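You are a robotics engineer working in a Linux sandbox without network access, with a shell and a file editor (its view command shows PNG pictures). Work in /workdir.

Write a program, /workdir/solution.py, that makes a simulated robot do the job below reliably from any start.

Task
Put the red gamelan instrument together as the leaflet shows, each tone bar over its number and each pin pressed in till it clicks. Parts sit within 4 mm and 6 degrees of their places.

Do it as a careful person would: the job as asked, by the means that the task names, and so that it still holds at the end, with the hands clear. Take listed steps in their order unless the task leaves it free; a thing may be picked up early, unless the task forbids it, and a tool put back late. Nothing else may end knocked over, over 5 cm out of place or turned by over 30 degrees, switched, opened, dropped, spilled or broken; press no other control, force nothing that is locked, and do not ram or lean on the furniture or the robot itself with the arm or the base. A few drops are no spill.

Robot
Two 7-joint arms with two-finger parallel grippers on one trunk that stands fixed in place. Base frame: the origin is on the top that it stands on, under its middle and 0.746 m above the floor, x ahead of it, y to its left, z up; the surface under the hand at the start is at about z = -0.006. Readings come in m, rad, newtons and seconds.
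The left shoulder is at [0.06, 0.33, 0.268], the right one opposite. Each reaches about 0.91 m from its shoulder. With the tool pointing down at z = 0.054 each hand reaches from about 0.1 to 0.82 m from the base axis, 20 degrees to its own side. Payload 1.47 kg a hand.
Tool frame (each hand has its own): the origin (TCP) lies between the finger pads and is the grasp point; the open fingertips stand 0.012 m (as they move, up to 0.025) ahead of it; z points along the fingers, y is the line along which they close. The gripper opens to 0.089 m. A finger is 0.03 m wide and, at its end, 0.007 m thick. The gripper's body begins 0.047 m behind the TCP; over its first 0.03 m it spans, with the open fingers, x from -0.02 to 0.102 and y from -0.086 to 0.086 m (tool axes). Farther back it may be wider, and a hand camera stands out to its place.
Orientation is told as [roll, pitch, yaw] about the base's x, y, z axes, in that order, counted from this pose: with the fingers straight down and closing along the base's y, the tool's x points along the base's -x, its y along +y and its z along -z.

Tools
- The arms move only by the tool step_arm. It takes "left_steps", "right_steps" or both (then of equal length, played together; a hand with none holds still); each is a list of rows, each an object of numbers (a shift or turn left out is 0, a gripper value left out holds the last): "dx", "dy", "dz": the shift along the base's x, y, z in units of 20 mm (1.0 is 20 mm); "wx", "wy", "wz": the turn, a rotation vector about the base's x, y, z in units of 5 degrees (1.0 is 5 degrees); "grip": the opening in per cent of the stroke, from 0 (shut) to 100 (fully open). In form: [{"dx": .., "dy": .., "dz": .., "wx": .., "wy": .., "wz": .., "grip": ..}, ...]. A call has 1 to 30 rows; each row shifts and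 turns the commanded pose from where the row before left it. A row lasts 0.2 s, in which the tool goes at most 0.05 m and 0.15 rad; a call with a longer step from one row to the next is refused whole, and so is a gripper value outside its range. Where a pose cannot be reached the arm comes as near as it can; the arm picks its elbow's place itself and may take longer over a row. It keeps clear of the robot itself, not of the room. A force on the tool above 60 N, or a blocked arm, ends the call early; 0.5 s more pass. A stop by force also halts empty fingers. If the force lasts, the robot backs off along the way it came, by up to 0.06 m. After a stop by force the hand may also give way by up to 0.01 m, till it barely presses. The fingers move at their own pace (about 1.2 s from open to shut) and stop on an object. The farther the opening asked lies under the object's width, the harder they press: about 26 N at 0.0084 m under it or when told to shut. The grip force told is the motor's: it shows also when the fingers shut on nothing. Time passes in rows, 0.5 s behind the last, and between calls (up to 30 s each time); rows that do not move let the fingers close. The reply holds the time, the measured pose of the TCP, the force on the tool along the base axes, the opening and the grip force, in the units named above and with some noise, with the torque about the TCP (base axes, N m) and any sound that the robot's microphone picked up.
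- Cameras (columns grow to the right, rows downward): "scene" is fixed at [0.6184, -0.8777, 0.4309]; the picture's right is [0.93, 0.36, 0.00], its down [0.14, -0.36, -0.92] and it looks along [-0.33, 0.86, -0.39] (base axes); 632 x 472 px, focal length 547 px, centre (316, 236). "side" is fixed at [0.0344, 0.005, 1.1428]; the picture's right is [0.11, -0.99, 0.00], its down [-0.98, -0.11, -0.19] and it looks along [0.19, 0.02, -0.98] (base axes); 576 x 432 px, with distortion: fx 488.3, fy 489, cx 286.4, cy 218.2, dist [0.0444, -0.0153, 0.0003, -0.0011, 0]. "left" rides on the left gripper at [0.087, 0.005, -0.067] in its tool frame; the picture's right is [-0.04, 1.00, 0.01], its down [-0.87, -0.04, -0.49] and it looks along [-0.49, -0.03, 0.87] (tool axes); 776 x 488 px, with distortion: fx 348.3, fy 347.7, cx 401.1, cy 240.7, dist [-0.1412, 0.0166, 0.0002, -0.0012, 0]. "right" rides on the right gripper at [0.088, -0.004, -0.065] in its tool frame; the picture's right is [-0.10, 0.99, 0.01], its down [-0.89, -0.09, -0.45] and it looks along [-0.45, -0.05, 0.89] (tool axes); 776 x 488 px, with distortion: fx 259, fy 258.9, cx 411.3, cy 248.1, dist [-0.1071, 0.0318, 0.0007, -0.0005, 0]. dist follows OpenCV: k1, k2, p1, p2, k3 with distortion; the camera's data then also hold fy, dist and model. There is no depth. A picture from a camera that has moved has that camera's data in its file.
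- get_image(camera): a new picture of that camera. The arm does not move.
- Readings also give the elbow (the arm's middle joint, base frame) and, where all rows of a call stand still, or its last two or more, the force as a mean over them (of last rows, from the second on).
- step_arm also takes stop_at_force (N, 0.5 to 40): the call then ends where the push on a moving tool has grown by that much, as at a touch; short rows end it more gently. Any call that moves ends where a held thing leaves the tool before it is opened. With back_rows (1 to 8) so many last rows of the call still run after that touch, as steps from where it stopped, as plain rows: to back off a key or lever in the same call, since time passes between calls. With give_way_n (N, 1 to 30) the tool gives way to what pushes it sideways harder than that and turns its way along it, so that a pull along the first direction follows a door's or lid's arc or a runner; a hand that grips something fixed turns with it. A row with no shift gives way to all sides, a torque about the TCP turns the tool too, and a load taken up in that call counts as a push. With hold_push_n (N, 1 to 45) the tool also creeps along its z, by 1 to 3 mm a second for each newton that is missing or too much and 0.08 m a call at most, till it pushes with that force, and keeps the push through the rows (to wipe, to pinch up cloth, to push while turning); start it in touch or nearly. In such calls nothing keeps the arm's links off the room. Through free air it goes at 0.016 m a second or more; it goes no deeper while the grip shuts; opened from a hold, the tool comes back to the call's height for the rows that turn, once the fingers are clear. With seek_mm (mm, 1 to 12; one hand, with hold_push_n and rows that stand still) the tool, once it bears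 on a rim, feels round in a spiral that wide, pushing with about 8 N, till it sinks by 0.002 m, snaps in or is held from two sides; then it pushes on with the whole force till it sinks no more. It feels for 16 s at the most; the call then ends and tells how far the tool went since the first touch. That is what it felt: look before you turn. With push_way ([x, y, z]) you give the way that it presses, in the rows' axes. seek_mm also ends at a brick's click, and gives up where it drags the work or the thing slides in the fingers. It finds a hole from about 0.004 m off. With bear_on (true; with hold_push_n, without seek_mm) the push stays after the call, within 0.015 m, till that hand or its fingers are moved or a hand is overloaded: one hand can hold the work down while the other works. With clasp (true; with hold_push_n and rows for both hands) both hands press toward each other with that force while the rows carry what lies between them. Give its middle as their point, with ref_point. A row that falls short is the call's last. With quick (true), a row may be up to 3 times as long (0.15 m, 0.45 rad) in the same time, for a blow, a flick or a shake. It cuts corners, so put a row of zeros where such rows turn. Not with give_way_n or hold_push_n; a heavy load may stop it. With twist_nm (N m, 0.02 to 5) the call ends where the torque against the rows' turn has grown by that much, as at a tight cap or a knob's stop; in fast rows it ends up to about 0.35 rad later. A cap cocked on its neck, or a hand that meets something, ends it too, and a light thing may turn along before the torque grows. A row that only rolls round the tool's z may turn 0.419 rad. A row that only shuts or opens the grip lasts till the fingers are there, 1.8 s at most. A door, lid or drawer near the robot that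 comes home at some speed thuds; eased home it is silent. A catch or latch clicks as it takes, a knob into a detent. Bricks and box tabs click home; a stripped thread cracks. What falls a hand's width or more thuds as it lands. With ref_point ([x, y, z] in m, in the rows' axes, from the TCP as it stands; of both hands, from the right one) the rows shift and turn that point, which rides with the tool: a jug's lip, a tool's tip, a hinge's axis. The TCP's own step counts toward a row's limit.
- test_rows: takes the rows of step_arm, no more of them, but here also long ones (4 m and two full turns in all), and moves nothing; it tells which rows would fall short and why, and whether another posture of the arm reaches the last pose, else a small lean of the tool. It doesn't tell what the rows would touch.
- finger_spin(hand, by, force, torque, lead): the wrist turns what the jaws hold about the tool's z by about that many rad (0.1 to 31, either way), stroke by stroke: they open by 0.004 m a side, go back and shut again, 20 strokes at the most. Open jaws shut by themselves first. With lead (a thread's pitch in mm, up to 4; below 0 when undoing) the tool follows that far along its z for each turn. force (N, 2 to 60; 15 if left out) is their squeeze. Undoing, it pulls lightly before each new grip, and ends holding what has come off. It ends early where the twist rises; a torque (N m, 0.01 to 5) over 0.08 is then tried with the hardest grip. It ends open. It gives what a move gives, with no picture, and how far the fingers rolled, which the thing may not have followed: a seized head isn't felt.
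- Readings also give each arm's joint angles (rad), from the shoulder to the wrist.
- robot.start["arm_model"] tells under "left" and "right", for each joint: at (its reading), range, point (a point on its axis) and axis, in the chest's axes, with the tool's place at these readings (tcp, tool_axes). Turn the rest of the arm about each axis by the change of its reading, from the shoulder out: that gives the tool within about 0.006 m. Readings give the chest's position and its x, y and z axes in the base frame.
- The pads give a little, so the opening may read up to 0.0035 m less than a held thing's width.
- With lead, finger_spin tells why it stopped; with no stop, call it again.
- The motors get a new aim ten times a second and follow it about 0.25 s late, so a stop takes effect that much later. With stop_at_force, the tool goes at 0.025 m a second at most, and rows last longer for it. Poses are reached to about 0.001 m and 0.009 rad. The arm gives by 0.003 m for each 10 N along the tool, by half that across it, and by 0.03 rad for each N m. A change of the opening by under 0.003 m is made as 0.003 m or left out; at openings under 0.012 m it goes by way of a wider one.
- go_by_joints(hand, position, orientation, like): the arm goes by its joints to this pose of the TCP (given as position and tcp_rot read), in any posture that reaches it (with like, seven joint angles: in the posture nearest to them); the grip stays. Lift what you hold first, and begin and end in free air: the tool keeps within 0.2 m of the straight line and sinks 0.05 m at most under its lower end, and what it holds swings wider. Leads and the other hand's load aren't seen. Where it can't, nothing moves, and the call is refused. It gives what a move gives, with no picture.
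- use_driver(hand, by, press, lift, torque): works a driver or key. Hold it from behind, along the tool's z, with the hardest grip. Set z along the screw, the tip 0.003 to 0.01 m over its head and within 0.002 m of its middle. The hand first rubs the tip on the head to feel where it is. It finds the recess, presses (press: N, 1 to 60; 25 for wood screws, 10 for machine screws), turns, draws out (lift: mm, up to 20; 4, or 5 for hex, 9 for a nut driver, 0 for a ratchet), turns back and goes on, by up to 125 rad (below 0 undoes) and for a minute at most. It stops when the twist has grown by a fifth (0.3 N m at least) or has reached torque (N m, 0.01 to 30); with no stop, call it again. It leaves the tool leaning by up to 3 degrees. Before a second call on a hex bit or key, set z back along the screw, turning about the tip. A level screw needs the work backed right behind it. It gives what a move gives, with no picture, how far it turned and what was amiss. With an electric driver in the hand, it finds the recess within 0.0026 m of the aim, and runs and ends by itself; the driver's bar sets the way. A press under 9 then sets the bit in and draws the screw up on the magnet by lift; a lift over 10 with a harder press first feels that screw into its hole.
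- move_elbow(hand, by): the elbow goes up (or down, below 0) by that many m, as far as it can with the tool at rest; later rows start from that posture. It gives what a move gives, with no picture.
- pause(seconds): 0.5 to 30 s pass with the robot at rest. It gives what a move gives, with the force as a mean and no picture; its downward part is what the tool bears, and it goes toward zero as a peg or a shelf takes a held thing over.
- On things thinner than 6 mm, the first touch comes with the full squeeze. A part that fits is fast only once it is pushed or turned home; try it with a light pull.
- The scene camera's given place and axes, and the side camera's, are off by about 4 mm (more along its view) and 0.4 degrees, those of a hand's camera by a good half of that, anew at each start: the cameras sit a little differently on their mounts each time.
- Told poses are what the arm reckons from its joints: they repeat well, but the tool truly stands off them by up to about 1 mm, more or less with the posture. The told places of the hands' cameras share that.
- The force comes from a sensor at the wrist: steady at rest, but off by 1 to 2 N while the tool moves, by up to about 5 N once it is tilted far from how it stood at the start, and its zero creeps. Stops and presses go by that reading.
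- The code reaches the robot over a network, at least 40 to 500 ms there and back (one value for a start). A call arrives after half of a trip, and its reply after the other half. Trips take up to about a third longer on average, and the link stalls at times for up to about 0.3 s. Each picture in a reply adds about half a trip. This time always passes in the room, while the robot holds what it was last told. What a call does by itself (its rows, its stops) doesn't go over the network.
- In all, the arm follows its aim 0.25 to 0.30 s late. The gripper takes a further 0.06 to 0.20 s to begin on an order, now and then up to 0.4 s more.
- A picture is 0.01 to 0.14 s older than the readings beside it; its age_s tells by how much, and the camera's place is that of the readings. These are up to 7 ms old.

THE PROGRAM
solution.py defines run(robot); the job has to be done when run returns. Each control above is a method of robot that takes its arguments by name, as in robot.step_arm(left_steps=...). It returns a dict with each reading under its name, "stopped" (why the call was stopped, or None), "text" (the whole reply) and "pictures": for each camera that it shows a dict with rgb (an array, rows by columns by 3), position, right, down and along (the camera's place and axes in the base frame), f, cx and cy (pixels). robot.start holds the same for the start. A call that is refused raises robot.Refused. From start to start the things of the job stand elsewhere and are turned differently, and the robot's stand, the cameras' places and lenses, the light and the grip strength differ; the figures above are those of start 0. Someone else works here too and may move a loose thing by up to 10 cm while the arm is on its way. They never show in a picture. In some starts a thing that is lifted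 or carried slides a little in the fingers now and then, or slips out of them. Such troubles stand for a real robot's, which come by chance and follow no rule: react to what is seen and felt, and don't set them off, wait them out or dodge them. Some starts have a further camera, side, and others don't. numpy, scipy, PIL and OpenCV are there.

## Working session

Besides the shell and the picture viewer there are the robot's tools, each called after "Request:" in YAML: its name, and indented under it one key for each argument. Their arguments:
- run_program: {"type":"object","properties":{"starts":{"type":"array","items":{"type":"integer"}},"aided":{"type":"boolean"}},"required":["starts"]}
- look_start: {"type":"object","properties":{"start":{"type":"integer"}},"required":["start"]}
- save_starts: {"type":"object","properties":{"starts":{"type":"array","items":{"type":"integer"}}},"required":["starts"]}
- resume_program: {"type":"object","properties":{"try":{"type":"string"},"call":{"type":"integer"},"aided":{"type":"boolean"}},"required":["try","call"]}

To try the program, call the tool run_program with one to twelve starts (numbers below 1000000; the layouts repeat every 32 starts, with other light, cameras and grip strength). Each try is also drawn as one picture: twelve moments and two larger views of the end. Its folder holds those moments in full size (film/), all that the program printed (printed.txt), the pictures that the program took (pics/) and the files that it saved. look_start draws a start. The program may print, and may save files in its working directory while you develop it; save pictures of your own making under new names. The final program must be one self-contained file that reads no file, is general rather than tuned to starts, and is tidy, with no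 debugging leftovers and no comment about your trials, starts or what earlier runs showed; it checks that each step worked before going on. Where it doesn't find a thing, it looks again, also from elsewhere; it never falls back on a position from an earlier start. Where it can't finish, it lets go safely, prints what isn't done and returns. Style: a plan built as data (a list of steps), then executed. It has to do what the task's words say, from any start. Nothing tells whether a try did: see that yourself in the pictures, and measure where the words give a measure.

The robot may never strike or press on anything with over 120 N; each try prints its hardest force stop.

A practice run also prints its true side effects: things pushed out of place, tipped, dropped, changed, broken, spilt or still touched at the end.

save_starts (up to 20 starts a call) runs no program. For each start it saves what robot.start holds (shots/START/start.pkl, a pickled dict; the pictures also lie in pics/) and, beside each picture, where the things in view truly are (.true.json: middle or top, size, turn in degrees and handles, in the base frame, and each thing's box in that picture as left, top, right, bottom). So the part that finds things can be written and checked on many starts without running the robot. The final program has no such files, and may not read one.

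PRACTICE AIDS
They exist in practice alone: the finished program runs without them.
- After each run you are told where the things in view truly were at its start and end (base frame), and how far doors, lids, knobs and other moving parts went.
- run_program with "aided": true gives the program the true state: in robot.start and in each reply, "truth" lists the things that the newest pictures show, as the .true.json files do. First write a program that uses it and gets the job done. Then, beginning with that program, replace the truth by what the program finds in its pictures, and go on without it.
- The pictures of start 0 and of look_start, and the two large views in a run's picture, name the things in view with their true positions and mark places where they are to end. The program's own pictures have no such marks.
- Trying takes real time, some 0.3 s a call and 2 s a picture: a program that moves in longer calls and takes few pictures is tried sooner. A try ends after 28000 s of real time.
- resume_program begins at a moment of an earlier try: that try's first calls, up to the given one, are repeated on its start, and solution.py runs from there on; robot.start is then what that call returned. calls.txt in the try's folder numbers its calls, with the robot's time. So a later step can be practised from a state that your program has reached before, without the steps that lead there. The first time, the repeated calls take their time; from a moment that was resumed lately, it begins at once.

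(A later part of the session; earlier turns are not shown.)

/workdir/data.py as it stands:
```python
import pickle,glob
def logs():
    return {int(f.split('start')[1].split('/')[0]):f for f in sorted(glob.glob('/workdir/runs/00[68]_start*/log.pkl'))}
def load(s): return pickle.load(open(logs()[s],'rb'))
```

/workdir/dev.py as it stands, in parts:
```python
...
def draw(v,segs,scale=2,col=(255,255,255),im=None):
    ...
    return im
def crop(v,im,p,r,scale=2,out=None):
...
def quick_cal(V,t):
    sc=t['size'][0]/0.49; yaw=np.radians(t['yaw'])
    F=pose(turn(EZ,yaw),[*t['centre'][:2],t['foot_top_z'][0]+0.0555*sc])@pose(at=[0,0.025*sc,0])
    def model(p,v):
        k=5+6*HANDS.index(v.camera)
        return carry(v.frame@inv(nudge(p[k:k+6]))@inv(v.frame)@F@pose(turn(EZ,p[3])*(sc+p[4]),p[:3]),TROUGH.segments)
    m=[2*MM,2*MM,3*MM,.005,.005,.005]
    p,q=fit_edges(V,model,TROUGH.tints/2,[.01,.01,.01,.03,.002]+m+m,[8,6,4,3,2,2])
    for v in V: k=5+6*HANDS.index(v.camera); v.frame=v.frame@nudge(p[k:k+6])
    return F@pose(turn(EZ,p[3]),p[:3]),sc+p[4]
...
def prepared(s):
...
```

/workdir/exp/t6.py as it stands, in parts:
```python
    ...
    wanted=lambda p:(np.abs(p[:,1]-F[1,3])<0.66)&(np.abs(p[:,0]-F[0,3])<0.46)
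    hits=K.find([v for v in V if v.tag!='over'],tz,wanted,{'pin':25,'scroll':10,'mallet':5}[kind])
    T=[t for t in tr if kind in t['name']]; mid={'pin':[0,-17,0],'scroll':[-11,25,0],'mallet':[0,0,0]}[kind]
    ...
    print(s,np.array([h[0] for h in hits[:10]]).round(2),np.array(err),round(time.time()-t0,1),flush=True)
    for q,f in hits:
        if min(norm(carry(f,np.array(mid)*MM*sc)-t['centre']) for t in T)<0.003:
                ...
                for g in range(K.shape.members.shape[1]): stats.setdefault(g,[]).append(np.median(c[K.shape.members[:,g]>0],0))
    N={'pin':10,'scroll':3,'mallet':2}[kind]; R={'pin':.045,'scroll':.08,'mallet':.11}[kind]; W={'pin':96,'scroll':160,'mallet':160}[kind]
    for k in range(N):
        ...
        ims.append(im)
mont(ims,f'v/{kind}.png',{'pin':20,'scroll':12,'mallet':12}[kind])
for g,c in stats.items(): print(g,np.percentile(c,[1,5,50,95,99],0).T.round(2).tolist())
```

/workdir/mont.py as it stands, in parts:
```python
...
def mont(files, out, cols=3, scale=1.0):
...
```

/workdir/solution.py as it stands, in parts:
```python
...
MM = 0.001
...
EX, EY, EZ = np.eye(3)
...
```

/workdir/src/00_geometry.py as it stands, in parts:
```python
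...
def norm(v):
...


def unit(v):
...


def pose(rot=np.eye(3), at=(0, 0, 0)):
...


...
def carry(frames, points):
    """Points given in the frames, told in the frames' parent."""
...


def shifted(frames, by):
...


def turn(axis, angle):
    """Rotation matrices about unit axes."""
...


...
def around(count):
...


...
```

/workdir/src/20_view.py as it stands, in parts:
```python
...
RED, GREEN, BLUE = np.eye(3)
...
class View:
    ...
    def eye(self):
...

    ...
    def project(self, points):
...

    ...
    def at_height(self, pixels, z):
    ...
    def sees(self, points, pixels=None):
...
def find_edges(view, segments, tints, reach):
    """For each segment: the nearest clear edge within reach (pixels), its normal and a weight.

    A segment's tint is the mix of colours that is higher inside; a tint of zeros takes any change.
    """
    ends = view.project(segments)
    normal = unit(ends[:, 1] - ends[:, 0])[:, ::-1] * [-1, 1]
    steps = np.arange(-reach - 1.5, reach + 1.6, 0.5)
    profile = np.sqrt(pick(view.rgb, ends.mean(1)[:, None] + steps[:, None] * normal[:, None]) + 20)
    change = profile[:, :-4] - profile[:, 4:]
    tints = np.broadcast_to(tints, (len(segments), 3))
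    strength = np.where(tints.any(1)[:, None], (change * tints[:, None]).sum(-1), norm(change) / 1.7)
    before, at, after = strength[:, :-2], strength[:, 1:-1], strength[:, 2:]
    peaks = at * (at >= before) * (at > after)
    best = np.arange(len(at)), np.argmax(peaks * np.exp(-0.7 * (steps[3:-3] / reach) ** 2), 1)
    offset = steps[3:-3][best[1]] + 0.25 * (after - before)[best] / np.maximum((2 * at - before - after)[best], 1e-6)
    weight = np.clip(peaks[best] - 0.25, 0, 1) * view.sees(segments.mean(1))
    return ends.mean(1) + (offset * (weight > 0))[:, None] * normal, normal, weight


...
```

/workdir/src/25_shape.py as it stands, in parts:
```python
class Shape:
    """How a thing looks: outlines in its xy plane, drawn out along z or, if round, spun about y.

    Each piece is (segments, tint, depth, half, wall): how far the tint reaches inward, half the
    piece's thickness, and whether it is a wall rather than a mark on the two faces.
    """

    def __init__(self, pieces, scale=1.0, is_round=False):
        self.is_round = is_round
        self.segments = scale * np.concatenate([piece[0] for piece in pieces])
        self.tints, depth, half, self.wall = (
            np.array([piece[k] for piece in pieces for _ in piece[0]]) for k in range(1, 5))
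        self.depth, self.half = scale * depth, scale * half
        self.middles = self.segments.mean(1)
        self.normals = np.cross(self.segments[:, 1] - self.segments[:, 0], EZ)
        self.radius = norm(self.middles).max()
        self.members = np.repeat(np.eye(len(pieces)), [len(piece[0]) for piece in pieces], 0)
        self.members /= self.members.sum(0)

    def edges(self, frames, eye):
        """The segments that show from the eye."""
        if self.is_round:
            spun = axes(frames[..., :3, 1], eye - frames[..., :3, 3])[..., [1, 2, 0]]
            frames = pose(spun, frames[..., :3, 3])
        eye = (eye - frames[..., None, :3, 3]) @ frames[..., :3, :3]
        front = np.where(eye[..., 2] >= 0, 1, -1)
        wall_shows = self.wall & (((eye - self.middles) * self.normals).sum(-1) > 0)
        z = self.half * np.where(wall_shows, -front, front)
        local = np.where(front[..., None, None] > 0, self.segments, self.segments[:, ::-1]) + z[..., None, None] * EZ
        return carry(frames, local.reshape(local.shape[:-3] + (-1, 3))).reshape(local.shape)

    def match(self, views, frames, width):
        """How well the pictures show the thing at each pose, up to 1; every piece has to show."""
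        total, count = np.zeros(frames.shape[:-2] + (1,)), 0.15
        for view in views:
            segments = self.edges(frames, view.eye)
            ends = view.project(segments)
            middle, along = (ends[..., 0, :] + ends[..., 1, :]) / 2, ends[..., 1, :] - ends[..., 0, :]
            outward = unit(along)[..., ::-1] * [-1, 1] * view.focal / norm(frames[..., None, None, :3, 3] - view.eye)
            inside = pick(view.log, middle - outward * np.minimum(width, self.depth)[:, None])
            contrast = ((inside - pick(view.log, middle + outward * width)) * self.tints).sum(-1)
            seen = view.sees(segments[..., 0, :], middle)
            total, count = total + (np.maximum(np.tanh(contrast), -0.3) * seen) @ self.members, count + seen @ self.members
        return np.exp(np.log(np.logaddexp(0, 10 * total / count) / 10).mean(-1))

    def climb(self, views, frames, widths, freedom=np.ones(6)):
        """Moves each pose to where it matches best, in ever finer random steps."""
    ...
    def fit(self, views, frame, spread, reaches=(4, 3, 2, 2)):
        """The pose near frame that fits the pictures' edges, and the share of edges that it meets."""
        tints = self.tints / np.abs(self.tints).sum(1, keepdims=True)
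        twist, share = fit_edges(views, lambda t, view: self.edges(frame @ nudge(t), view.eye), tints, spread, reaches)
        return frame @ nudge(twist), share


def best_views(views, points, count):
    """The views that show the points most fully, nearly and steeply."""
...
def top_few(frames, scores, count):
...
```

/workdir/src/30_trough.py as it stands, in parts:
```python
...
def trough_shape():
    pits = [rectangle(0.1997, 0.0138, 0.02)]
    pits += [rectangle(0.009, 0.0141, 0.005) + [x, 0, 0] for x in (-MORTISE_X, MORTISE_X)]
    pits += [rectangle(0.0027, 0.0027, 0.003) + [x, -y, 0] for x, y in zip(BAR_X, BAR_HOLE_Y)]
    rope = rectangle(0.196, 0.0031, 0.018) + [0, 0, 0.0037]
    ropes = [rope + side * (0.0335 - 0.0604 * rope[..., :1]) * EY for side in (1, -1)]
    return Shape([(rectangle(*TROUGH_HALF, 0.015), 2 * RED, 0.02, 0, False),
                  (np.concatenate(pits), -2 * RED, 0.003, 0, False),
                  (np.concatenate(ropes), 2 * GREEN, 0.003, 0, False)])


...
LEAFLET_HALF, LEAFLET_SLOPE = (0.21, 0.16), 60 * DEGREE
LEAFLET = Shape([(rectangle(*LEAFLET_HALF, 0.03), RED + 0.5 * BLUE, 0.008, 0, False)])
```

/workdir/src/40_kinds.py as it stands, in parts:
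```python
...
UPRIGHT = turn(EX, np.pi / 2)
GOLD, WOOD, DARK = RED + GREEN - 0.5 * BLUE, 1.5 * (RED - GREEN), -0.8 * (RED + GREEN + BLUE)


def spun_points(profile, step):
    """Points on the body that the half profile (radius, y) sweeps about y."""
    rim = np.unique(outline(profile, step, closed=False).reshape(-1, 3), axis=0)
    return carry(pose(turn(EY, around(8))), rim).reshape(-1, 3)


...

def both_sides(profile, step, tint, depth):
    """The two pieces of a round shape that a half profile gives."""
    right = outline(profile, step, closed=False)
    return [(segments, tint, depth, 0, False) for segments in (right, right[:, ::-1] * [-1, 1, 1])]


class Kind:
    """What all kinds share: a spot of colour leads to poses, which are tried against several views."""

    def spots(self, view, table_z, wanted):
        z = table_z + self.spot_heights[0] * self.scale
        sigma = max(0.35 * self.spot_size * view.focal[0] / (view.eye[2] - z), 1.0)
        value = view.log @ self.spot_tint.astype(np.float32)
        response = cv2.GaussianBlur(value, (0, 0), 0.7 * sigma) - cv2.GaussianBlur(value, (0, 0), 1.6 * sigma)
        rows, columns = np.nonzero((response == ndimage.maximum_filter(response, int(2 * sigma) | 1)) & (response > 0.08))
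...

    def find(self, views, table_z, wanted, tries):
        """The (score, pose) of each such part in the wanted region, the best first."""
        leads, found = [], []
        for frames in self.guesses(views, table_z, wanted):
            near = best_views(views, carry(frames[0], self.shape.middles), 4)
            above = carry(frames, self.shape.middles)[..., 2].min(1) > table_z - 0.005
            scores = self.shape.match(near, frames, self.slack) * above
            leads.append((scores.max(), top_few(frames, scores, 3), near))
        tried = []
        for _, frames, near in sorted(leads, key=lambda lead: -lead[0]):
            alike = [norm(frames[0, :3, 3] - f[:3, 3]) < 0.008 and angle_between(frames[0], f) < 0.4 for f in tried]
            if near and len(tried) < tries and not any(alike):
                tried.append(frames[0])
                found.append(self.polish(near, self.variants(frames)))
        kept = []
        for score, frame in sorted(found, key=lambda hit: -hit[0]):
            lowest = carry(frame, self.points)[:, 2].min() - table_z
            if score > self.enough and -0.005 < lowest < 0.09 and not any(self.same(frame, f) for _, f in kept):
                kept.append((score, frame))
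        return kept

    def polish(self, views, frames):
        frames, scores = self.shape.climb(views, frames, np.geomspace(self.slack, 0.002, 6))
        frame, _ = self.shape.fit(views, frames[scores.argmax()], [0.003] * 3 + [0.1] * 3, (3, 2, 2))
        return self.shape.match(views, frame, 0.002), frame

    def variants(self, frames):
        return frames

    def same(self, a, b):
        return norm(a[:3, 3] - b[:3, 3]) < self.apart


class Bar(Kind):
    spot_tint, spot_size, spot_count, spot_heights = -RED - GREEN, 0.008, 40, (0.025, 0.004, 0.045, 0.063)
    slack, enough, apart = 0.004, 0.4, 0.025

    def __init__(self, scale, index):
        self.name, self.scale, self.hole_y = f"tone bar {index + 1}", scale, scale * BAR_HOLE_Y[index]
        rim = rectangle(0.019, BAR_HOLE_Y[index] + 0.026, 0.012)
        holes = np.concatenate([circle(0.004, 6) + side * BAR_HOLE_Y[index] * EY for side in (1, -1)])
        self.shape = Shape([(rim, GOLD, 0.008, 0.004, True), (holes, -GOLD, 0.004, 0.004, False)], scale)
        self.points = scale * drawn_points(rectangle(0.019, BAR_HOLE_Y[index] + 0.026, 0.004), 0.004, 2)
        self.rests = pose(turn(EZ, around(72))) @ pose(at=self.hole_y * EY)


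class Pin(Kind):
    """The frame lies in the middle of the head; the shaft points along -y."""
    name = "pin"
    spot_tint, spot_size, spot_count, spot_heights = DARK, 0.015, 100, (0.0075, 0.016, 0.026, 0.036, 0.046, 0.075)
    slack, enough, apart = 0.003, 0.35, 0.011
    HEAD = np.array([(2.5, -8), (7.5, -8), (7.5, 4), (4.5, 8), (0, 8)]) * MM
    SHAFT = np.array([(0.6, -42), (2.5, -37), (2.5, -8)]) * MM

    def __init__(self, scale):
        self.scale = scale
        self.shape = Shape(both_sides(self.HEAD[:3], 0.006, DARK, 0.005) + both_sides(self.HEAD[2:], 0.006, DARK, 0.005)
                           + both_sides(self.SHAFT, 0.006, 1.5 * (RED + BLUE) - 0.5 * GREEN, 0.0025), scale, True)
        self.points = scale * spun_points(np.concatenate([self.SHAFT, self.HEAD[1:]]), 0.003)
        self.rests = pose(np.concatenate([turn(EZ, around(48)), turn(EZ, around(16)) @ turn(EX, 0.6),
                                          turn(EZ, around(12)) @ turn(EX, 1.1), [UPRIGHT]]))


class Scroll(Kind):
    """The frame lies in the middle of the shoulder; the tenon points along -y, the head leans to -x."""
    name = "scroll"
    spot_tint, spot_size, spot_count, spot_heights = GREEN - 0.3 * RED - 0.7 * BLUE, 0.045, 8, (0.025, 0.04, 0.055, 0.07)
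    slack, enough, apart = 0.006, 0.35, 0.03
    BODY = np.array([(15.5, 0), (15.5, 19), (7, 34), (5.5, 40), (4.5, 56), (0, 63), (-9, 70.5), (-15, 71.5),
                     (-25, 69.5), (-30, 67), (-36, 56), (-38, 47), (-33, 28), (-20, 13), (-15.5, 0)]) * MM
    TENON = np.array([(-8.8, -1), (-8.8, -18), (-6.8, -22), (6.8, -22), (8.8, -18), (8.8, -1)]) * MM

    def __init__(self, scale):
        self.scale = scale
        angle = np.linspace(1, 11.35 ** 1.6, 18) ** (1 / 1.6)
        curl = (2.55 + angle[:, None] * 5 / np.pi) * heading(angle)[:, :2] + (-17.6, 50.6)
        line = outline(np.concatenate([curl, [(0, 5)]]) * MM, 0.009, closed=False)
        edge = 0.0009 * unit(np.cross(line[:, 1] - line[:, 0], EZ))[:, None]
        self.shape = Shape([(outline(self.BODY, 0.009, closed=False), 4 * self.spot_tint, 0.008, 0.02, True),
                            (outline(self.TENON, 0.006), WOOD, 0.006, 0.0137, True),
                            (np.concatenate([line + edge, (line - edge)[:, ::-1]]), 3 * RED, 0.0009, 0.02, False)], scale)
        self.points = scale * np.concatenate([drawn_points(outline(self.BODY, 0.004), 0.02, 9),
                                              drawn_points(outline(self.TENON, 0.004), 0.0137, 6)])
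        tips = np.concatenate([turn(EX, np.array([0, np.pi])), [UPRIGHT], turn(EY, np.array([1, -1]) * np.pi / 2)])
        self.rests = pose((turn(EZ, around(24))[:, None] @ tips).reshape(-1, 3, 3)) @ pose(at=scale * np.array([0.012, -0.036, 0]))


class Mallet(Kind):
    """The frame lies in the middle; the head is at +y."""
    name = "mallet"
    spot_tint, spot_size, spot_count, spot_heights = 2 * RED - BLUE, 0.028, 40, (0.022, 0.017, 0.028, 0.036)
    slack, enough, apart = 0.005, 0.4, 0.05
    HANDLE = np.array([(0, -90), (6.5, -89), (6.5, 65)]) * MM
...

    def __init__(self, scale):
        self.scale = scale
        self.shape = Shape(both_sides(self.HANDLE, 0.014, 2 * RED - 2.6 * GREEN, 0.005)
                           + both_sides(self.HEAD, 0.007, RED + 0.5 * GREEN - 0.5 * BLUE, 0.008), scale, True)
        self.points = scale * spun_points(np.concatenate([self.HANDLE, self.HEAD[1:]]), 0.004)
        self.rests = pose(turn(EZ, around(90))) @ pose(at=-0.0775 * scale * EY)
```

View /workdir/v/a.png

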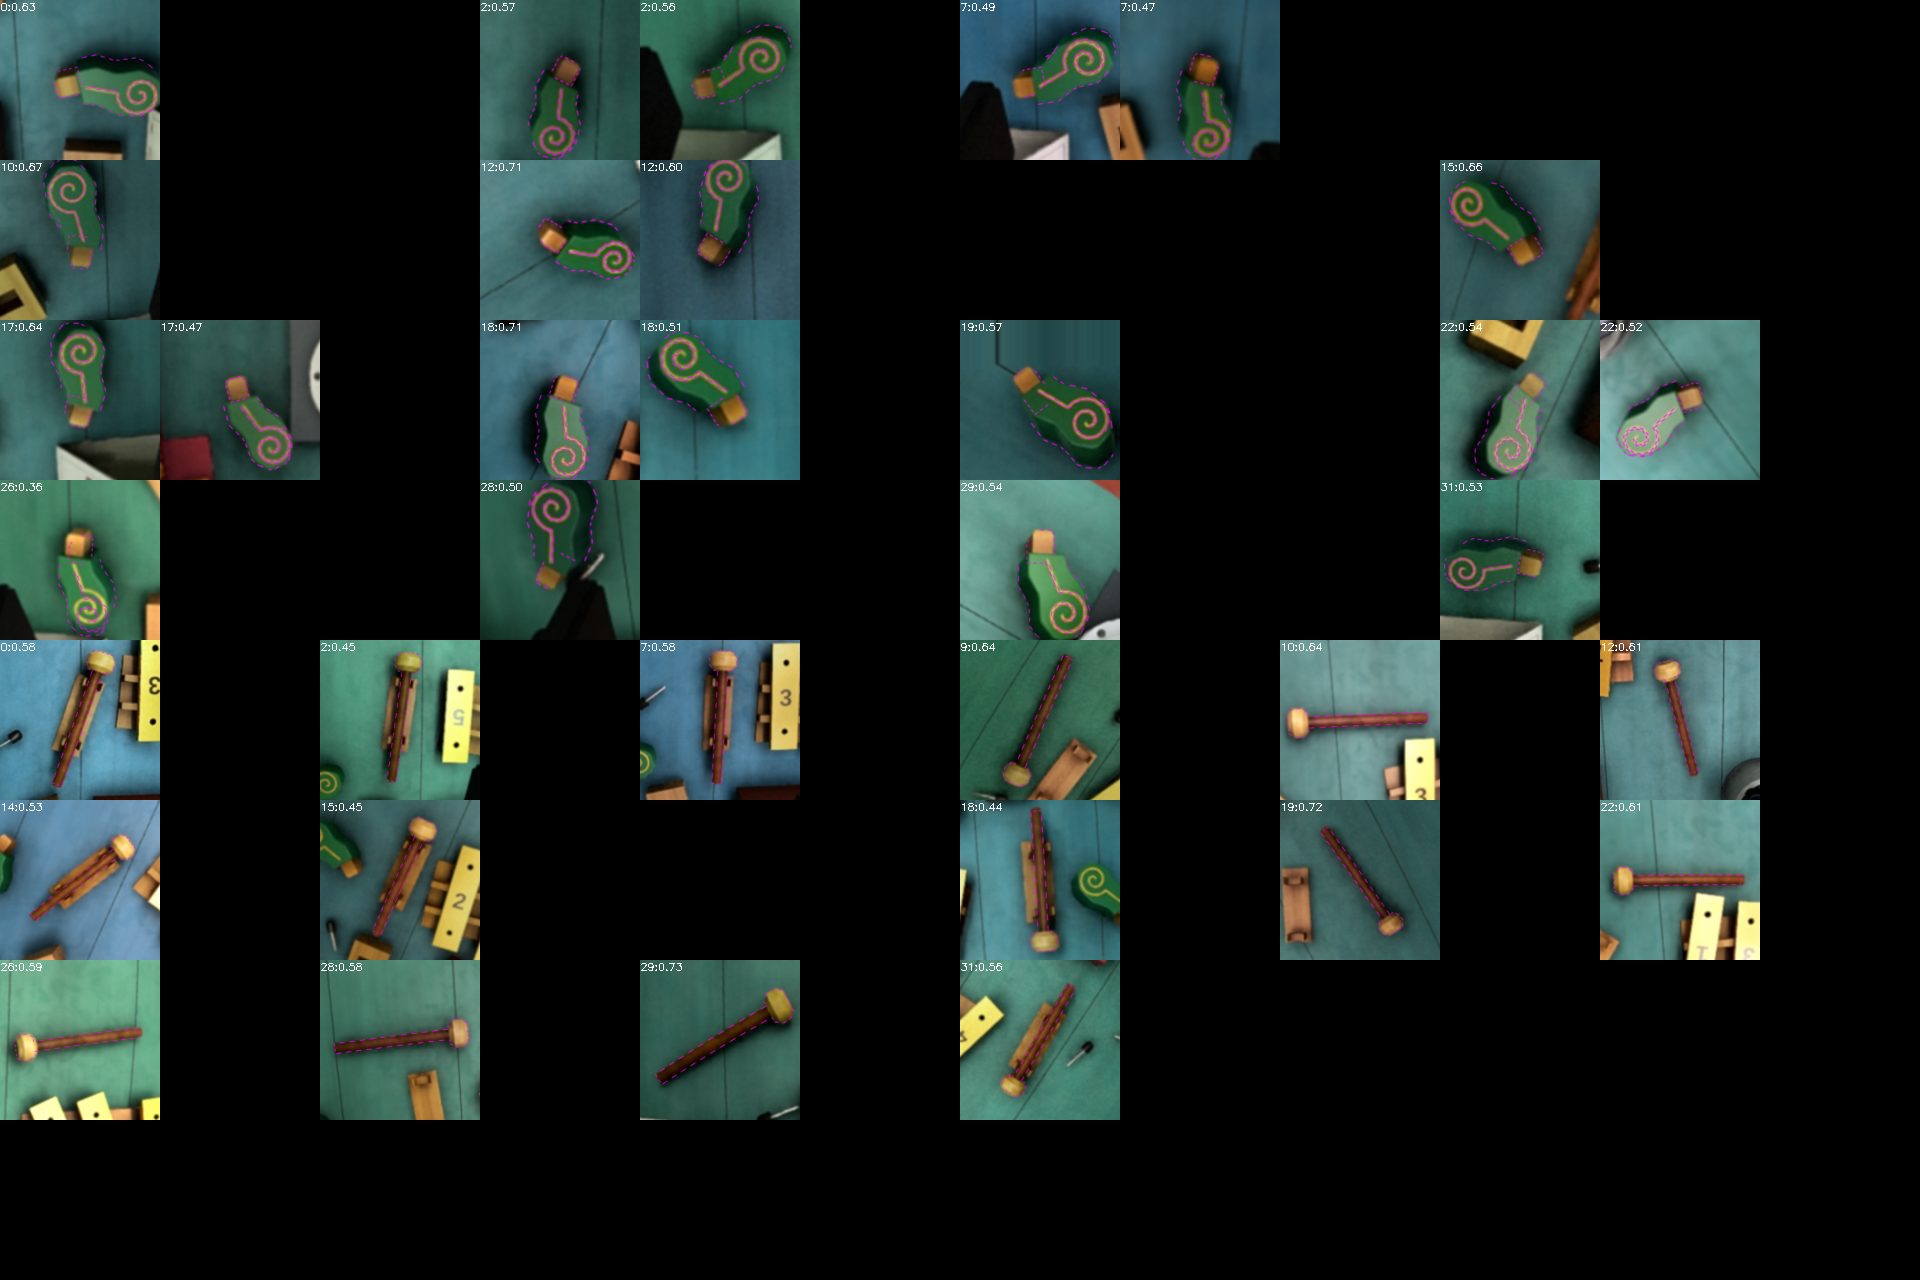

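```bash
cd /workdir && python3 - <<'E'
s=open('src/20_view.py').read()
i=s.index('    A segment\'s tint is'); j=s.index('    ends = view.project(segments)')
s=s[:i]+'''    A segment's tint is the mix of colours that is higher inside.
    """
'''+s[j:]
s=s.replace('''    tints = np.broadcast_to(tints, (len(segments), 3))
    strength = np.where(tints.any(1)[:, None], (change * tints[:, None]).sum(-1), norm(change) / 1.7)
''','''    agrees = (unit(change / profile[:, 2:-2]) * unit(tints)[:, None]).sum(-1)
    strength = norm(change) * np.clip(0.15 + agrees, 0, 0.7)
''')
s=s.replace('np.clip(peaks[best] - 0.25, 0, 1)','np.clip(peaks[best] - 0.2, 0, 1)')
open('src/20_view.py','w').write(s)

s=open('src/25_shape.py').read()
s='''class Paint:
    """A surface colour: the mix (tint) in which it stands out, and its bounds.

    The bounds are those of a third of the log brightness, log red/green and log green/blue.
    """
    MEASURES = np.array([[1 / 9, 1, 0], [1 / 9, -1, 1], [1 / 9, 0, -1]])

    def __init__(self, tint, low=(-FAR,) * 3, high=(FAR,) * 3):
        self.tint, self.low, self.high = np.array(tint), np.array(low), np.array(high)

    def suits(self, colours):
        measures = colours @ self.MEASURES
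        return np.clip(1 - np.maximum(self.low - measures, measures - self.high).max(-1) / 0.15, 0, 1)


'''+s
s=s.replace('(segments, tint, depth, half, wall): how far the tint','(segments, paint, depth, half, wall): how far the paint')
s=s.replace('''is_round=False):
        self.is_round = is_round''','''is_round=False, lenience=0.05):
        self.is_round, self.lenience = is_round, lenience''')
s=s.replace('''        self.tints, depth, half, self.wall = (
            np.array([piece[k] for piece in pieces for _ in piece[0]]) for k in range(1, 5))
''','''        paints, depth, half, self.wall = (np.array([p[k] for p in pieces for _ in p[0]]) for k in range(1, 5))
        self.paint = Paint(*zip(*((p.tint, p.low, p.high) for p in paints)))
''')
s=s.replace('* self.tints).sum(-1)\n','* self.paint.tint).sum(-1)\n            shows = np.maximum(np.tanh(contrast), -0.2) * self.paint.suits(inside)\n')
s=s.replace('(np.maximum(np.tanh(contrast), -0.3) * seen)','(shows * seen)')
s=s.replace('np.exp(np.log(np.logaddexp(0, 10 * total / count) / 10).mean(-1))','np.exp(np.log(np.maximum(total / count, 0) + self.lenience).mean(-1)) - self.lenience')
s=s.replace('''        tints = self.tints / np.abs(self.tints).sum(1, keepdims=True)
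''','').replace('view.eye), tints, spread','view.eye), self.paint.tint, spread')
open('src/25_shape.py','w').write(s)

s=open('src/30_trough.py').read()
for a in ('-2 * RED','2 * RED','2 * GREEN','RED - GREEN','RED + 0.5 * BLUE','RED'):
    s=s.replace('), '+a+', ','), Paint('+a+'), ')
open('src/30_trough.py','w').write(s)

s=open('src/40_kinds.py').read()
s=s.replace(s[s.index('GOLD, WOOD'):s.index('\n\n\ndef spun')],'''BLACK = Paint((-0.5, -1.2, -1.1), (0, -0.33, -0.12), (1.25, 0.15, 0.25))
STEEL = Paint((1.5, -0.5, 1.5), (1.25, -0.28, -0.1), (FAR, 0.12, 0.22))
GOLD = Paint((1.2, 1.8, -1.0), (1.25, -0.15, 0.2), (FAR, 0.35, FAR))
HOLE = Paint((-1.0, -1.0, 0.5))
JADE = Paint((-1.8, 6.0, -4.2), (0, -FAR, 0.22), (FAR, -0.3, FAR))
CURL = Paint((3.0, 0, 0), (1.25, -0.45, 0.25), (FAR, 0.15, FAR))
WOOD = Paint((2.0, 0, -1.2), (1.15, -0.05, 0.33), (FAR, 0.4, FAR))
BROWN = Paint((3.0, -3.8, 0), (1.05, 0.27, 0.2), (1.65, 0.75, FAR))''')
s=s.replace('step, tint, depth','step, paint, depth').replace('(segments, tint, depth, 0','(segments, paint, depth, 0')
i=s.index('class Kind'); j=s.index('    def find(')
s=s[:i]+'''def spots(view, paint, size, z, wanted):
    """Where, at height z, the picture shows spots of that paint and size; the clearest first."""
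    sigma = max(0.35 * size * view.focal[0] / (view.eye[2] - z), 1.0)
    value = view.log @ paint.tint.astype(np.float32)
    response = cv2.GaussianBlur(value, (0, 0), 0.6 * sigma) - cv2.GaussianBlur(value, (0, 0), 1.6 * sigma)
    response = cv2.GaussianBlur(np.clip(response, 0, 0.8) * paint.suits(view.log), (0, 0), 0.6 * sigma)
    peaks = (response == ndimage.maximum_filter(response, int(2 * sigma + 4))) & (response > 0.06)
    points = view.at_height(np.argwhere(peaks)[:, ::-1], z)
    keep = wanted(points) & view.sees(points)
    return top_few(points[keep], response[peaks][keep], 40)


class Kind:
    """What all kinds share: a clue leads to poses, which are tried against several views.

    A clue is (paint, size, poses about the spot); heights are those that a spot may have.
    """
    view_count = 4

    def guesses(self, views, table_z, wanted):
        """For each spot, the poses that suit its own picture best, at each height that it may have."""
        heights = table_z + self.scale * np.array(self.heights)
        for view, (paint, size, rests) in itertools.product(views, self.clues):
            for spot in spots(view, paint, size, heights[0], wanted):
                frames = shifted(rests, spot)
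                scores = self.shape.match([view], frames, self.slack)
                if scores.max() > 0.6 * self.enough:
                    ways = (heights - heights[0])[:, None] * (view.eye - spot) / (view.eye - spot)[2]
                    yield shifted(top_few(frames, scores, 4)[:, None], ways).reshape(-1, 4, 4)

'''+s[j:]
s=s.replace('self.shape.middles), 4)','self.shape.middles), self.view_count)')
s=s.replace('''    spot_tint, spot_size, spot_count, spot_heights = -RED - GREEN, 0.008, 40, (''','    heights = (')
s=s.replace('''    spot_tint, spot_size, spot_count, spot_heights = DARK, 0.015, 100, (''','    heights = (')
s=s.replace('''    spot_tint, spot_size, spot_count, spot_heights = GREEN - 0.3 * RED - 0.7 * BLUE, 0.045, 8, (0.025, 0.04, 0.055, 0.07)''','    heights, view_count = (0.035, 0.021, 0.05, 0.065), 6')
s=s.replace('''    spot_tint, spot_size, spot_count, spot_heights = 2 * RED - BLUE, 0.028, 40, (''','    heights = (')
s=s.replace('(holes, -GOLD,','(holes, HOLE,').replace('self.rests = pose(turn(EZ, around(72))) @ pose(at=self.hole_y * EY)','self.clues = [(HOLE, 0.008, pose(turn(EZ, around(72))) @ pose(at=self.hole_y * EY))]')
s=s.replace('DARK, 0.005','BLACK, 0.005').replace('1.5 * (RED + BLUE) - 0.5 * GREEN','STEEL')
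i=s.index('        self.rests = pose(np.concatenate([turn(EZ, around(48))'); j=s.index('\n\nclass Scroll')
s=s[:i]+'''        lying = pose(turn(EZ, around(48)))
        leaning = pose(np.concatenate([turn(EZ, around(16)) @ turn(EX, 0.6), turn(EZ, around(12)) @ turn(EX, 1.1), [UPRIGHT]]))
        self.clues = [(BLACK, 0.015, np.concatenate([lying, leaning])),
                      (STEEL, 0.005, np.concatenate([lying @ pose(at=y * EY) for y in np.arange(0.012, 0.04, 0.005)]))]
'''+s[j:]
s=s.replace('4 * self.spot_tint','JADE').replace('3 * RED, 0.0009, 0.02, False)], scale)','CURL, 0.0009, 0.02, False)], scale, lenience=1)')
s=s.replace("        self.rests = pose((turn(EZ, around(24))[:, None] @ tips).reshape(-1, 3, 3)) @ pose(at=scale * np.array([0.012, -0.036, 0]))","        rests = pose((turn(EZ, around(24))[:, None] @ tips).reshape(-1, 3, 3))\n        self.clues = [(JADE, 0.05, rests @ pose(at=scale * np.array([0.01, -0.034, 0])))]")
s=s.replace('2 * RED - 2.6 * GREEN','BROWN').replace('RED + 0.5 * GREEN - 0.5 * BLUE','WOOD').replace('self.rests = pose(turn(EZ, around(90))) @ pose(at=-0.0775 * scale * EY)','self.clues = [(WOOD, 0.028, pose(turn(EZ, around(90))) @ pose(at=-0.0775 * scale * EY))]')
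open('src/40_kinds.py','w').write(s)
E
sed -i 's/TROUGH.tints\/2/TROUGH.paint.tint/' dev.py; sed -i '/^for g,c in stats/d' exp/t6.py; sed -i "s/'scroll':160,'mallet':160/'scroll':120,'mallet':120/; s/'scroll':12,'mallet':12/'scroll':15,'mallet':16/; s/'mallet':2}/'mallet':1}/" exp/t6.py
(./py exp/t6.py scroll | cut -c1-150 > /tmp/o1; ./py exp/t6.py mallet | cut -c1-150 >/tmp/o2) & ./py exp/t6.py pin ; wait; paste /tmp/o1 /tmp/o2; ./py -c "
import cv2,numpy as np
a=[cv2.imread(f'v/{k}.png') for k in ('pin','scroll','mallet')]; cv2.imwrite('v/a.png',np.concatenate([np.pad(i,((0,0),(0,1920-i.shape[1]),(0,0))) for i in a]))"
```

```text
0 [0.81 0.81 0.8  0.78 0.74 0.59 0.59 0.46 0.45 0.43] [1.  1.4 1.7 1.1 1.3] 5.8
2 [0.9  0.89 0.87 0.78 0.77 0.64 0.41 0.4 ] [0.6 1.1 1.1 1.  1.7] 5.7
7 [0.9  0.89 0.83 0.77 0.76 0.75 0.67] [0.9 0.7 2.3 1.1 1.2] 5.9
9 [0.77 0.76 0.75 0.75 0.73 0.6  0.58 0.49 0.43] [0.7 1.1 2.  1.2 1.4] 6.2
10 [0.86 0.84 0.83 0.81 0.8  0.47 0.4  0.36] [40.8  1.3  1.8  2.2  4. ] 5.3
12 [0.88 0.86 0.84 0.82 0.79 0.76 0.76 0.55 0.48 0.44] [1.1 1.4 2.7 1.3 0.7] 6.4
14 [0.86 0.84 0.82 0.78 0.76 0.7  0.6  0.41] [0.5 2.  0.6 1.9 1. ] 5.9
15 [0.91 0.83 0.81 0.76 0.76 0.73 0.58 0.38] [0.7 1.9 1.7 1.2 1.3] 6.3
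17 [0.78 0.78 0.74 0.66 0.65 0.55 0.43 0.36] [ 1.7 52.1  1.2  2.   1.7] 6.6
18 [0.89 0.88 0.82 0.8  0.75 0.75 0.7  0.43 0.39] [0.8 0.9 1.9 0.5 0.6] 5.5
19 [0.92 0.85 0.82 0.8  0.78 0.77 0.55 0.51 0.4  0.36] [1.4 2.7 1.7 1.6 1. ] 5.3
22 [0.9  0.89 0.83 0.83 0.79 0.74 0.65 0.43 0.43] [1.2 2.1 1.2 2.4 1.9] 5.5
26 [0.86 0.84 0.83 0.72 0.58 0.51 0.44] [ 2.6  3.8  1.7 28.9  1.6] 4.6
28 [0.84 0.68 0.67 0.65 0.63 0.62 0.6 ] [1.2 2.4 0.4 0.7 2.7] 5.1
29 [0.84 0.83 0.83 0.67 0.66 0.58 0.47] [2.1 0.4 0.9 1.4 1.4] 5.1
31 [0.84 0.82 0.81 0.75 0.74 0.68 0.67] [1.5 0.3 1.1 1.5 3.5] 5.0
0 [0.76 0.37] [2. 1.] 2.9	0 [0.58] [5.] 1.7
2 [0.67 0.61] [1.9 1.6] 2.7	2 [0.58] [4.3] 2.2
7 [0.57 0.49] [2.1 1.7] 2.1	7 [0.69] [8.4] 1.9
9 [0.56] [525.8   1.6] 3.6	9 [0.74] [1.] 1.9
10 [0.78] [  1.6 521.7] 2.1	10 [0.73] [8.7] 1.5
12 [0.79 0.65] [0.3 0.9] 2.0	12 [0.71] [1.8] 1.7
14 [0.46] [559.8  10.8] 2.5	14 [0.66] [2.7] 1.8
15 [0.73] [550.3   1.4] 3.7	15 [0.52] [1.8] 1.8
17 [0.78 0.49] [1.2 1.7] 2.5	17 [0.53] [3.3] 1.8
18 [0.72 0.6 ] [1.1 1.5] 2.5	18 [0.5] [2.1] 1.7
19 [0.65] [  1.5 506.7] 3.0	19 [0.84] [0.3] 1.6
22 [0.63 0.6 ] [1.8 1.6] 2.5	22 [0.69] [1.6] 1.7
26 [0.68] [508.9   2.2] 4.0	26 [0.67] [3.6] 1.7
28 [0.56 0.51] [0.8 1.6] 4.7	28 [0.73] [7.] 2.0
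29 [0.61 0.45] [1.  1.1] 3.1	29 [0.83] [2.3] 1.5
31 [0.68 0.57] [1.2 1.3] 3.1	31 [0.68] [1.8] 1.7
```

View /workdir/v/a.png

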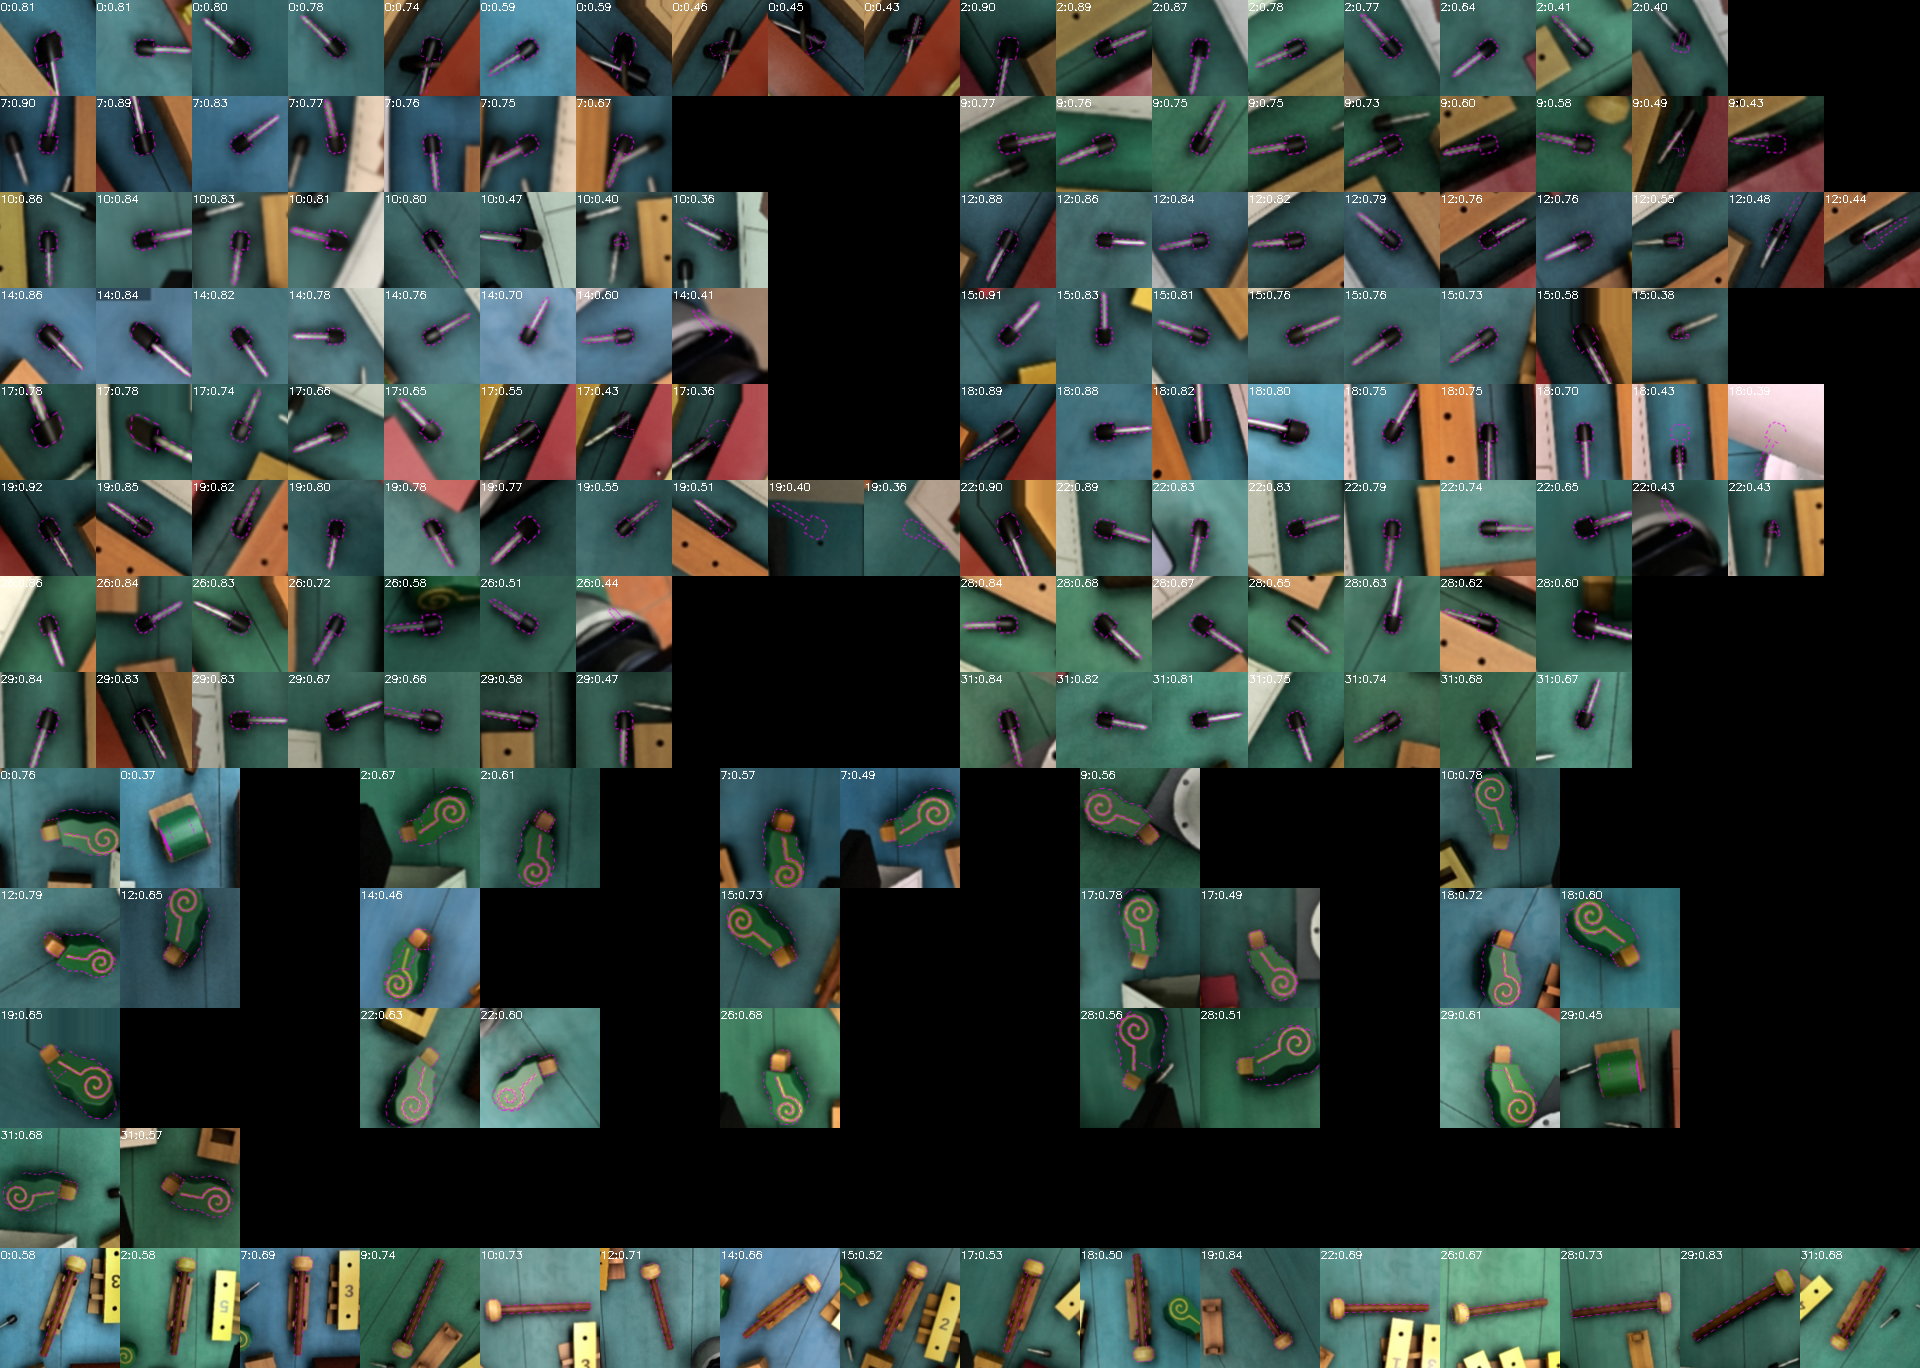

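```bash
cd /workdir && python3 - <<'E'
s=open('src/25_shape.py').read()
s=s.replace('''        z = self.half * np.where(wall_shows, -front, front)
        local = np.where(front[..., None, None] > 0, self.segments, self.segments[:, ::-1]) + z[..., None, None] * EZ
''','''        z = (self.half * np.where(wall_shows, -front, front))[..., self.joins]
        local = self.segments + z[..., None] * EZ
        local = np.where(front[..., None, None] > 0, local, local[..., ::-1, :])
''')
s=s.replace('''        self.radius =''','''        joined = norm(self.segments[:, 0] - np.roll(self.segments[:, 1], 1, 0)) < 1e-6
        self.joins = np.arange(len(joined))[:, None] - np.c_[joined, 0 * joined]
        self.radius =''')
s=s.replace('''            seen = view.sees(segments[..., 0, :], middle)
''','''            seen = view.sees(segments[..., 0, :], middle) * norm(along) / (zoom[..., 0] * self.lengths)
''')
s=s.replace('''            outward = unit(along)[..., ::-1] * [-1, 1] * view.focal / norm(frames[..., None, None, :3, 3] - view.eye)
''','''            zoom = view.focal[0] / norm(frames[..., None, None, :3, 3] - view.eye)
            outward = unit(along)[..., ::-1] * [-1, 1] * zoom
''')
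s=s.replace("self.middles = self.segments.mean(1)","self.middles, self.lengths = self.segments.mean(1), norm(self.segments[:, 1] - self.segments[:, 0])")
open('src/25_shape.py','w').write(s)
s=open('src/40_kinds.py').read()
s=s.replace("0.006, 0.35, 0.03","0.006, 0.2, 0.03").replace("0.0025), scale, True)","0.0025), scale, True, 0.3)").replace("0.003, 0.35, 0.011","0.003, 0.35, 0.009")
s=s.replace("found.append(self.polish(near, self.variants(frames)))","found.append((*self.polish(near, self.variants(frames)), near))")
s=s.replace("for score, frame in sorted(found","for score, frame, near in sorted(found").replace("self.same(frame, f)","self.same(frame, f, near)")
s=s.replace('''    def same(self, a, b):
        return norm(a[:3, 3] - b[:3, 3]) < self.apart
''','''    def same(self, a, b, views):
        """Whether the two poses cover each other in so many views that they are one thing."""
        a, b = carry(a, self.heart), carry(b, self.heart)
        return np.mean([norm(np.cross(a - b, unit(a - view.eye))) < self.apart for view in views]) > 0.4
''').replace("    view_count = 4\n","    view_count, heart = 4, np.zeros(3)\n")
s=s.replace("heights, view_count = (0.035, 0.021, 0.05, 0.065), 6","heights, view_count, heart = (0.035, 0.021, 0.05, 0.065), 6, np.array([-0.01, 0.034, 0])").replace("pose(at=scale * np.array([0.01, -0.034, 0]))","pose(at=-self.heart)")
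s=s.replace('''

class Mallet''','''
    def variants(self, frames):
        """A scroll may also lean any way."""
        turns = pose(Rotation.random(600, random_state=0).as_matrix(), self.heart) @ pose(at=-self.heart)
        return np.concatenate([frames, frames[0] @ turns])


class Mallet''')
s=s.replace('''        frames, scores = self.shape.climb(views, frames, np.geomspace(self.slack, 0.002, 6))
''','''        frames = top_few(frames, self.shape.match(views, frames, self.slack), 10)
        frames = top_few(*self.shape.climb(views, frames, [self.slack] * 3), 3)
        frames, scores = self.shape.climb(views, frames, np.geomspace(self.slack, 0.002, 5))
''')
open('src/40_kinds.py','w').write(s)
s=open('exp/t6.py').read()
i=s.index('    for q,f in hits:'); j=s.index('    N={'); s=s[:i]+"    if kind=='mallet': print('   ',(hits[0][1][:3,3]-T[0]['centre'])*1e3,len(best_views([v for v in V if v.tag!='over'],carry(hits[0][1],K.shape.middles),4)))\n"+s[j:]
s=s.replace("'scroll':10,","'scroll':8,")
open('exp/t6.py','w').write(s)
E
(./py exp/t6.py scroll | cut -c1-150 > /tmp/o1; ./py exp/t6.py mallet 0 7 10 28| cut -c1-150 >/tmp/o2) & ./py exp/t6.py pin ; wait; cat /tmp/o1 /tmp/o2
```

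```text
0 [0.81 0.8  0.79 0.78 0.74 0.57 0.57 0.46 0.39] [0.9 1.4 1.6 0.5 1.2] 5.6
2 [0.9  0.89 0.89 0.79 0.75 0.65 0.49 0.4  0.36] [0.6 1.2 1.1 1.1 1.8] 5.6
7 [0.9  0.89 0.82 0.75 0.75 0.73 0.69 0.38] [0.9 0.8 0.9 1.3 1.4] 5.8
9 [0.79 0.77 0.75 0.75 0.72 0.61 0.56 0.49 0.39] [0.5 1.3 2.  1.2 1. ] 5.6
10 [0.86 0.84 0.84 0.8  0.78 0.55 0.41 0.38 0.37] [40.1  1.4  0.9  2.5  4.1] 5.4
12 [0.89 0.86 0.85 0.82 0.79 0.76 0.75] [1.2 1.7 1.8 1.2 0.8] 6.0
14 [0.87 0.83 0.82 0.77 0.76 0.67 0.59 0.41 0.39 0.38] [0.6 1.9 0.6 1.5 0.9] 5.6
15 [0.92 0.84 0.8  0.79 0.75 0.72 0.66 0.51 0.42] [0.7 2.2 1.8 0.6 1.3] 5.7
17 [0.79 0.78 0.7  0.66 0.65 0.57 0.41 0.38] [ 1.8 51.8  1.5  2.1  1.6] 6.2
18 [0.9  0.88 0.81 0.79 0.76 0.7  0.66 0.46 0.41 0.37] [0.6 1.  1.9 0.5 0.4] 5.8
19 [0.92 0.83 0.82 0.8  0.79 0.78 0.53 0.48 0.45 0.39] [1.7 3.6 2.  1.7 1.1] 6.0
22 [0.91 0.89 0.84 0.82 0.82 0.71 0.71 0.52] [0.9 2.  1.9 2.2 1.9] 5.8
26 [0.88 0.86 0.83 0.73 0.59 0.5  0.49 0.37] [ 2.6  3.9  1.7 30.4  2. ] 5.2
28 [0.83 0.71 0.67 0.65 0.64 0.63 0.61 0.41 0.38 0.35] [1.2 1.8 0.4 0.7 2.3] 5.6
29 [0.86 0.83 0.83 0.66 0.63 0.58 0.46] [2.1 0.8 0.9 2.  1.9] 5.8
31 [0.83 0.82 0.81 0.74 0.73 0.7  0.67 0.66] [0.8 0.4 1.2 1.4 3.6] 5.5
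0 [0.77 0.38] [2.  1.7] 4.5
2 [0.65 0.59 0.24] [2.  1.6] 3.9
7 [0.59 0.55] [2.1 1.9] 3.8
9 [0.35] [ 11.1 530.1] 5.4
10 [0.81 0.36] [ 2.  10.4] 3.3
12 [0.7  0.66] [0.4 1. ] 3.1
14 [0.52 0.34] [ 0.9 19.1] 3.9
15 [0.74 0.33] [1.3 1.4] 4.8
17 [0.78 0.53] [1.3 1.6] 4.7
18 [0.72 0.55] [1.1 1.4] 3.8
19 [0.65 0.28] [ 1.5 11.2] 4.7
22 [0.63 0.57] [2.4 0.9] 4.0
26 [0.66 0.36 0.24] [49.3  2.3] 4.7
28 [0.6  0.47] [2.2 1.7] 5.2
29 [0.65 0.4 ] [1.  3.6] 4.6
31 [0.66 0.56] [1.  1.5] 4.1
0 [0.71] [7.2] 1.5
    [-0.748 -1.371  7.036] 2
7 [0.69] [5.3] 1.5
    [ 0.403 -0.267  5.298] 2
10 [0.73] [8.] 1.5
    [-0.252  1.863  7.756] 2
28 [0.72] [7.1] 2.1
    [0.006 1.241 6.995] 3
```

```bash
cd /workdir && cat > exp/t7.py <<'E'
from dev import *
ims=[]
for s,K,k in ((17,Pin,12),(10,Pin,11),(10,Scroll,9),(9,Scroll,8),(14,Scroll,9),(26,Scroll,8)):
    V,tr,F,sc=prepared(s); K=K(sc); t=tr[k]; V=[v for v in V if v.tag!='over']
    mid={'pin':[0,-17,0],'scroll':[-11,25,0]}[K.name]
    R=Rotation.random(20000,random_state=1).as_matrix(); R=R[np.abs(np.degrees(np.arccos(R[:,2,1]))-t['tilt'])<6]
    fr=pose(R,t['centre'])@pose(at=-np.array(mid)*MM*sc); near=best_views(V,carry(fr[0],K.shape.middles),6)
    q,f=K.polish(near,fr); print(s,t['tilt'],round(q,2),(carry(f,np.array(mid)*MM*sc)-t['centre'])*1e3,[round(float(K.shape.match([v],f,0.002)),2) for v in near])
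    for i in range(6):
        v=near[min(i,len(near)-1)]; ims.append(crop(v,draw(v,K.shape.edges(f,v.eye),3,(255,0,255)),np.array(t['centre']),0.06,3,160))
mont(ims,'v/a.png',12)
E
./py exp/t7.py
```

```text
17 3 0.17 [-7.684 -4.71   4.118] [0.14, 0.01, 0.14, 0.24, 0.13, 0.2]
10 30 0.28 [ 7.062  3.391 -2.937] [0.34, 0.13, 0.41, 0.28, 0.01, 0.17]
10 0 0.31 [ 0.306 -0.183 -0.88 ] [0.24, 0.22, 0.3, 0.39, 0.26]
9 0 0.34 [ 0.952  0.621 -1.788] [0.25, 0.38, 0.14, 0.43, 0.42, 0.16]
14 90 0.55 [-0.37  -2.255  1.686] [0.73, 0.41]
26 108 0.6 [-0.661 -0.108 -1.109] [0.62, 0.31]
```

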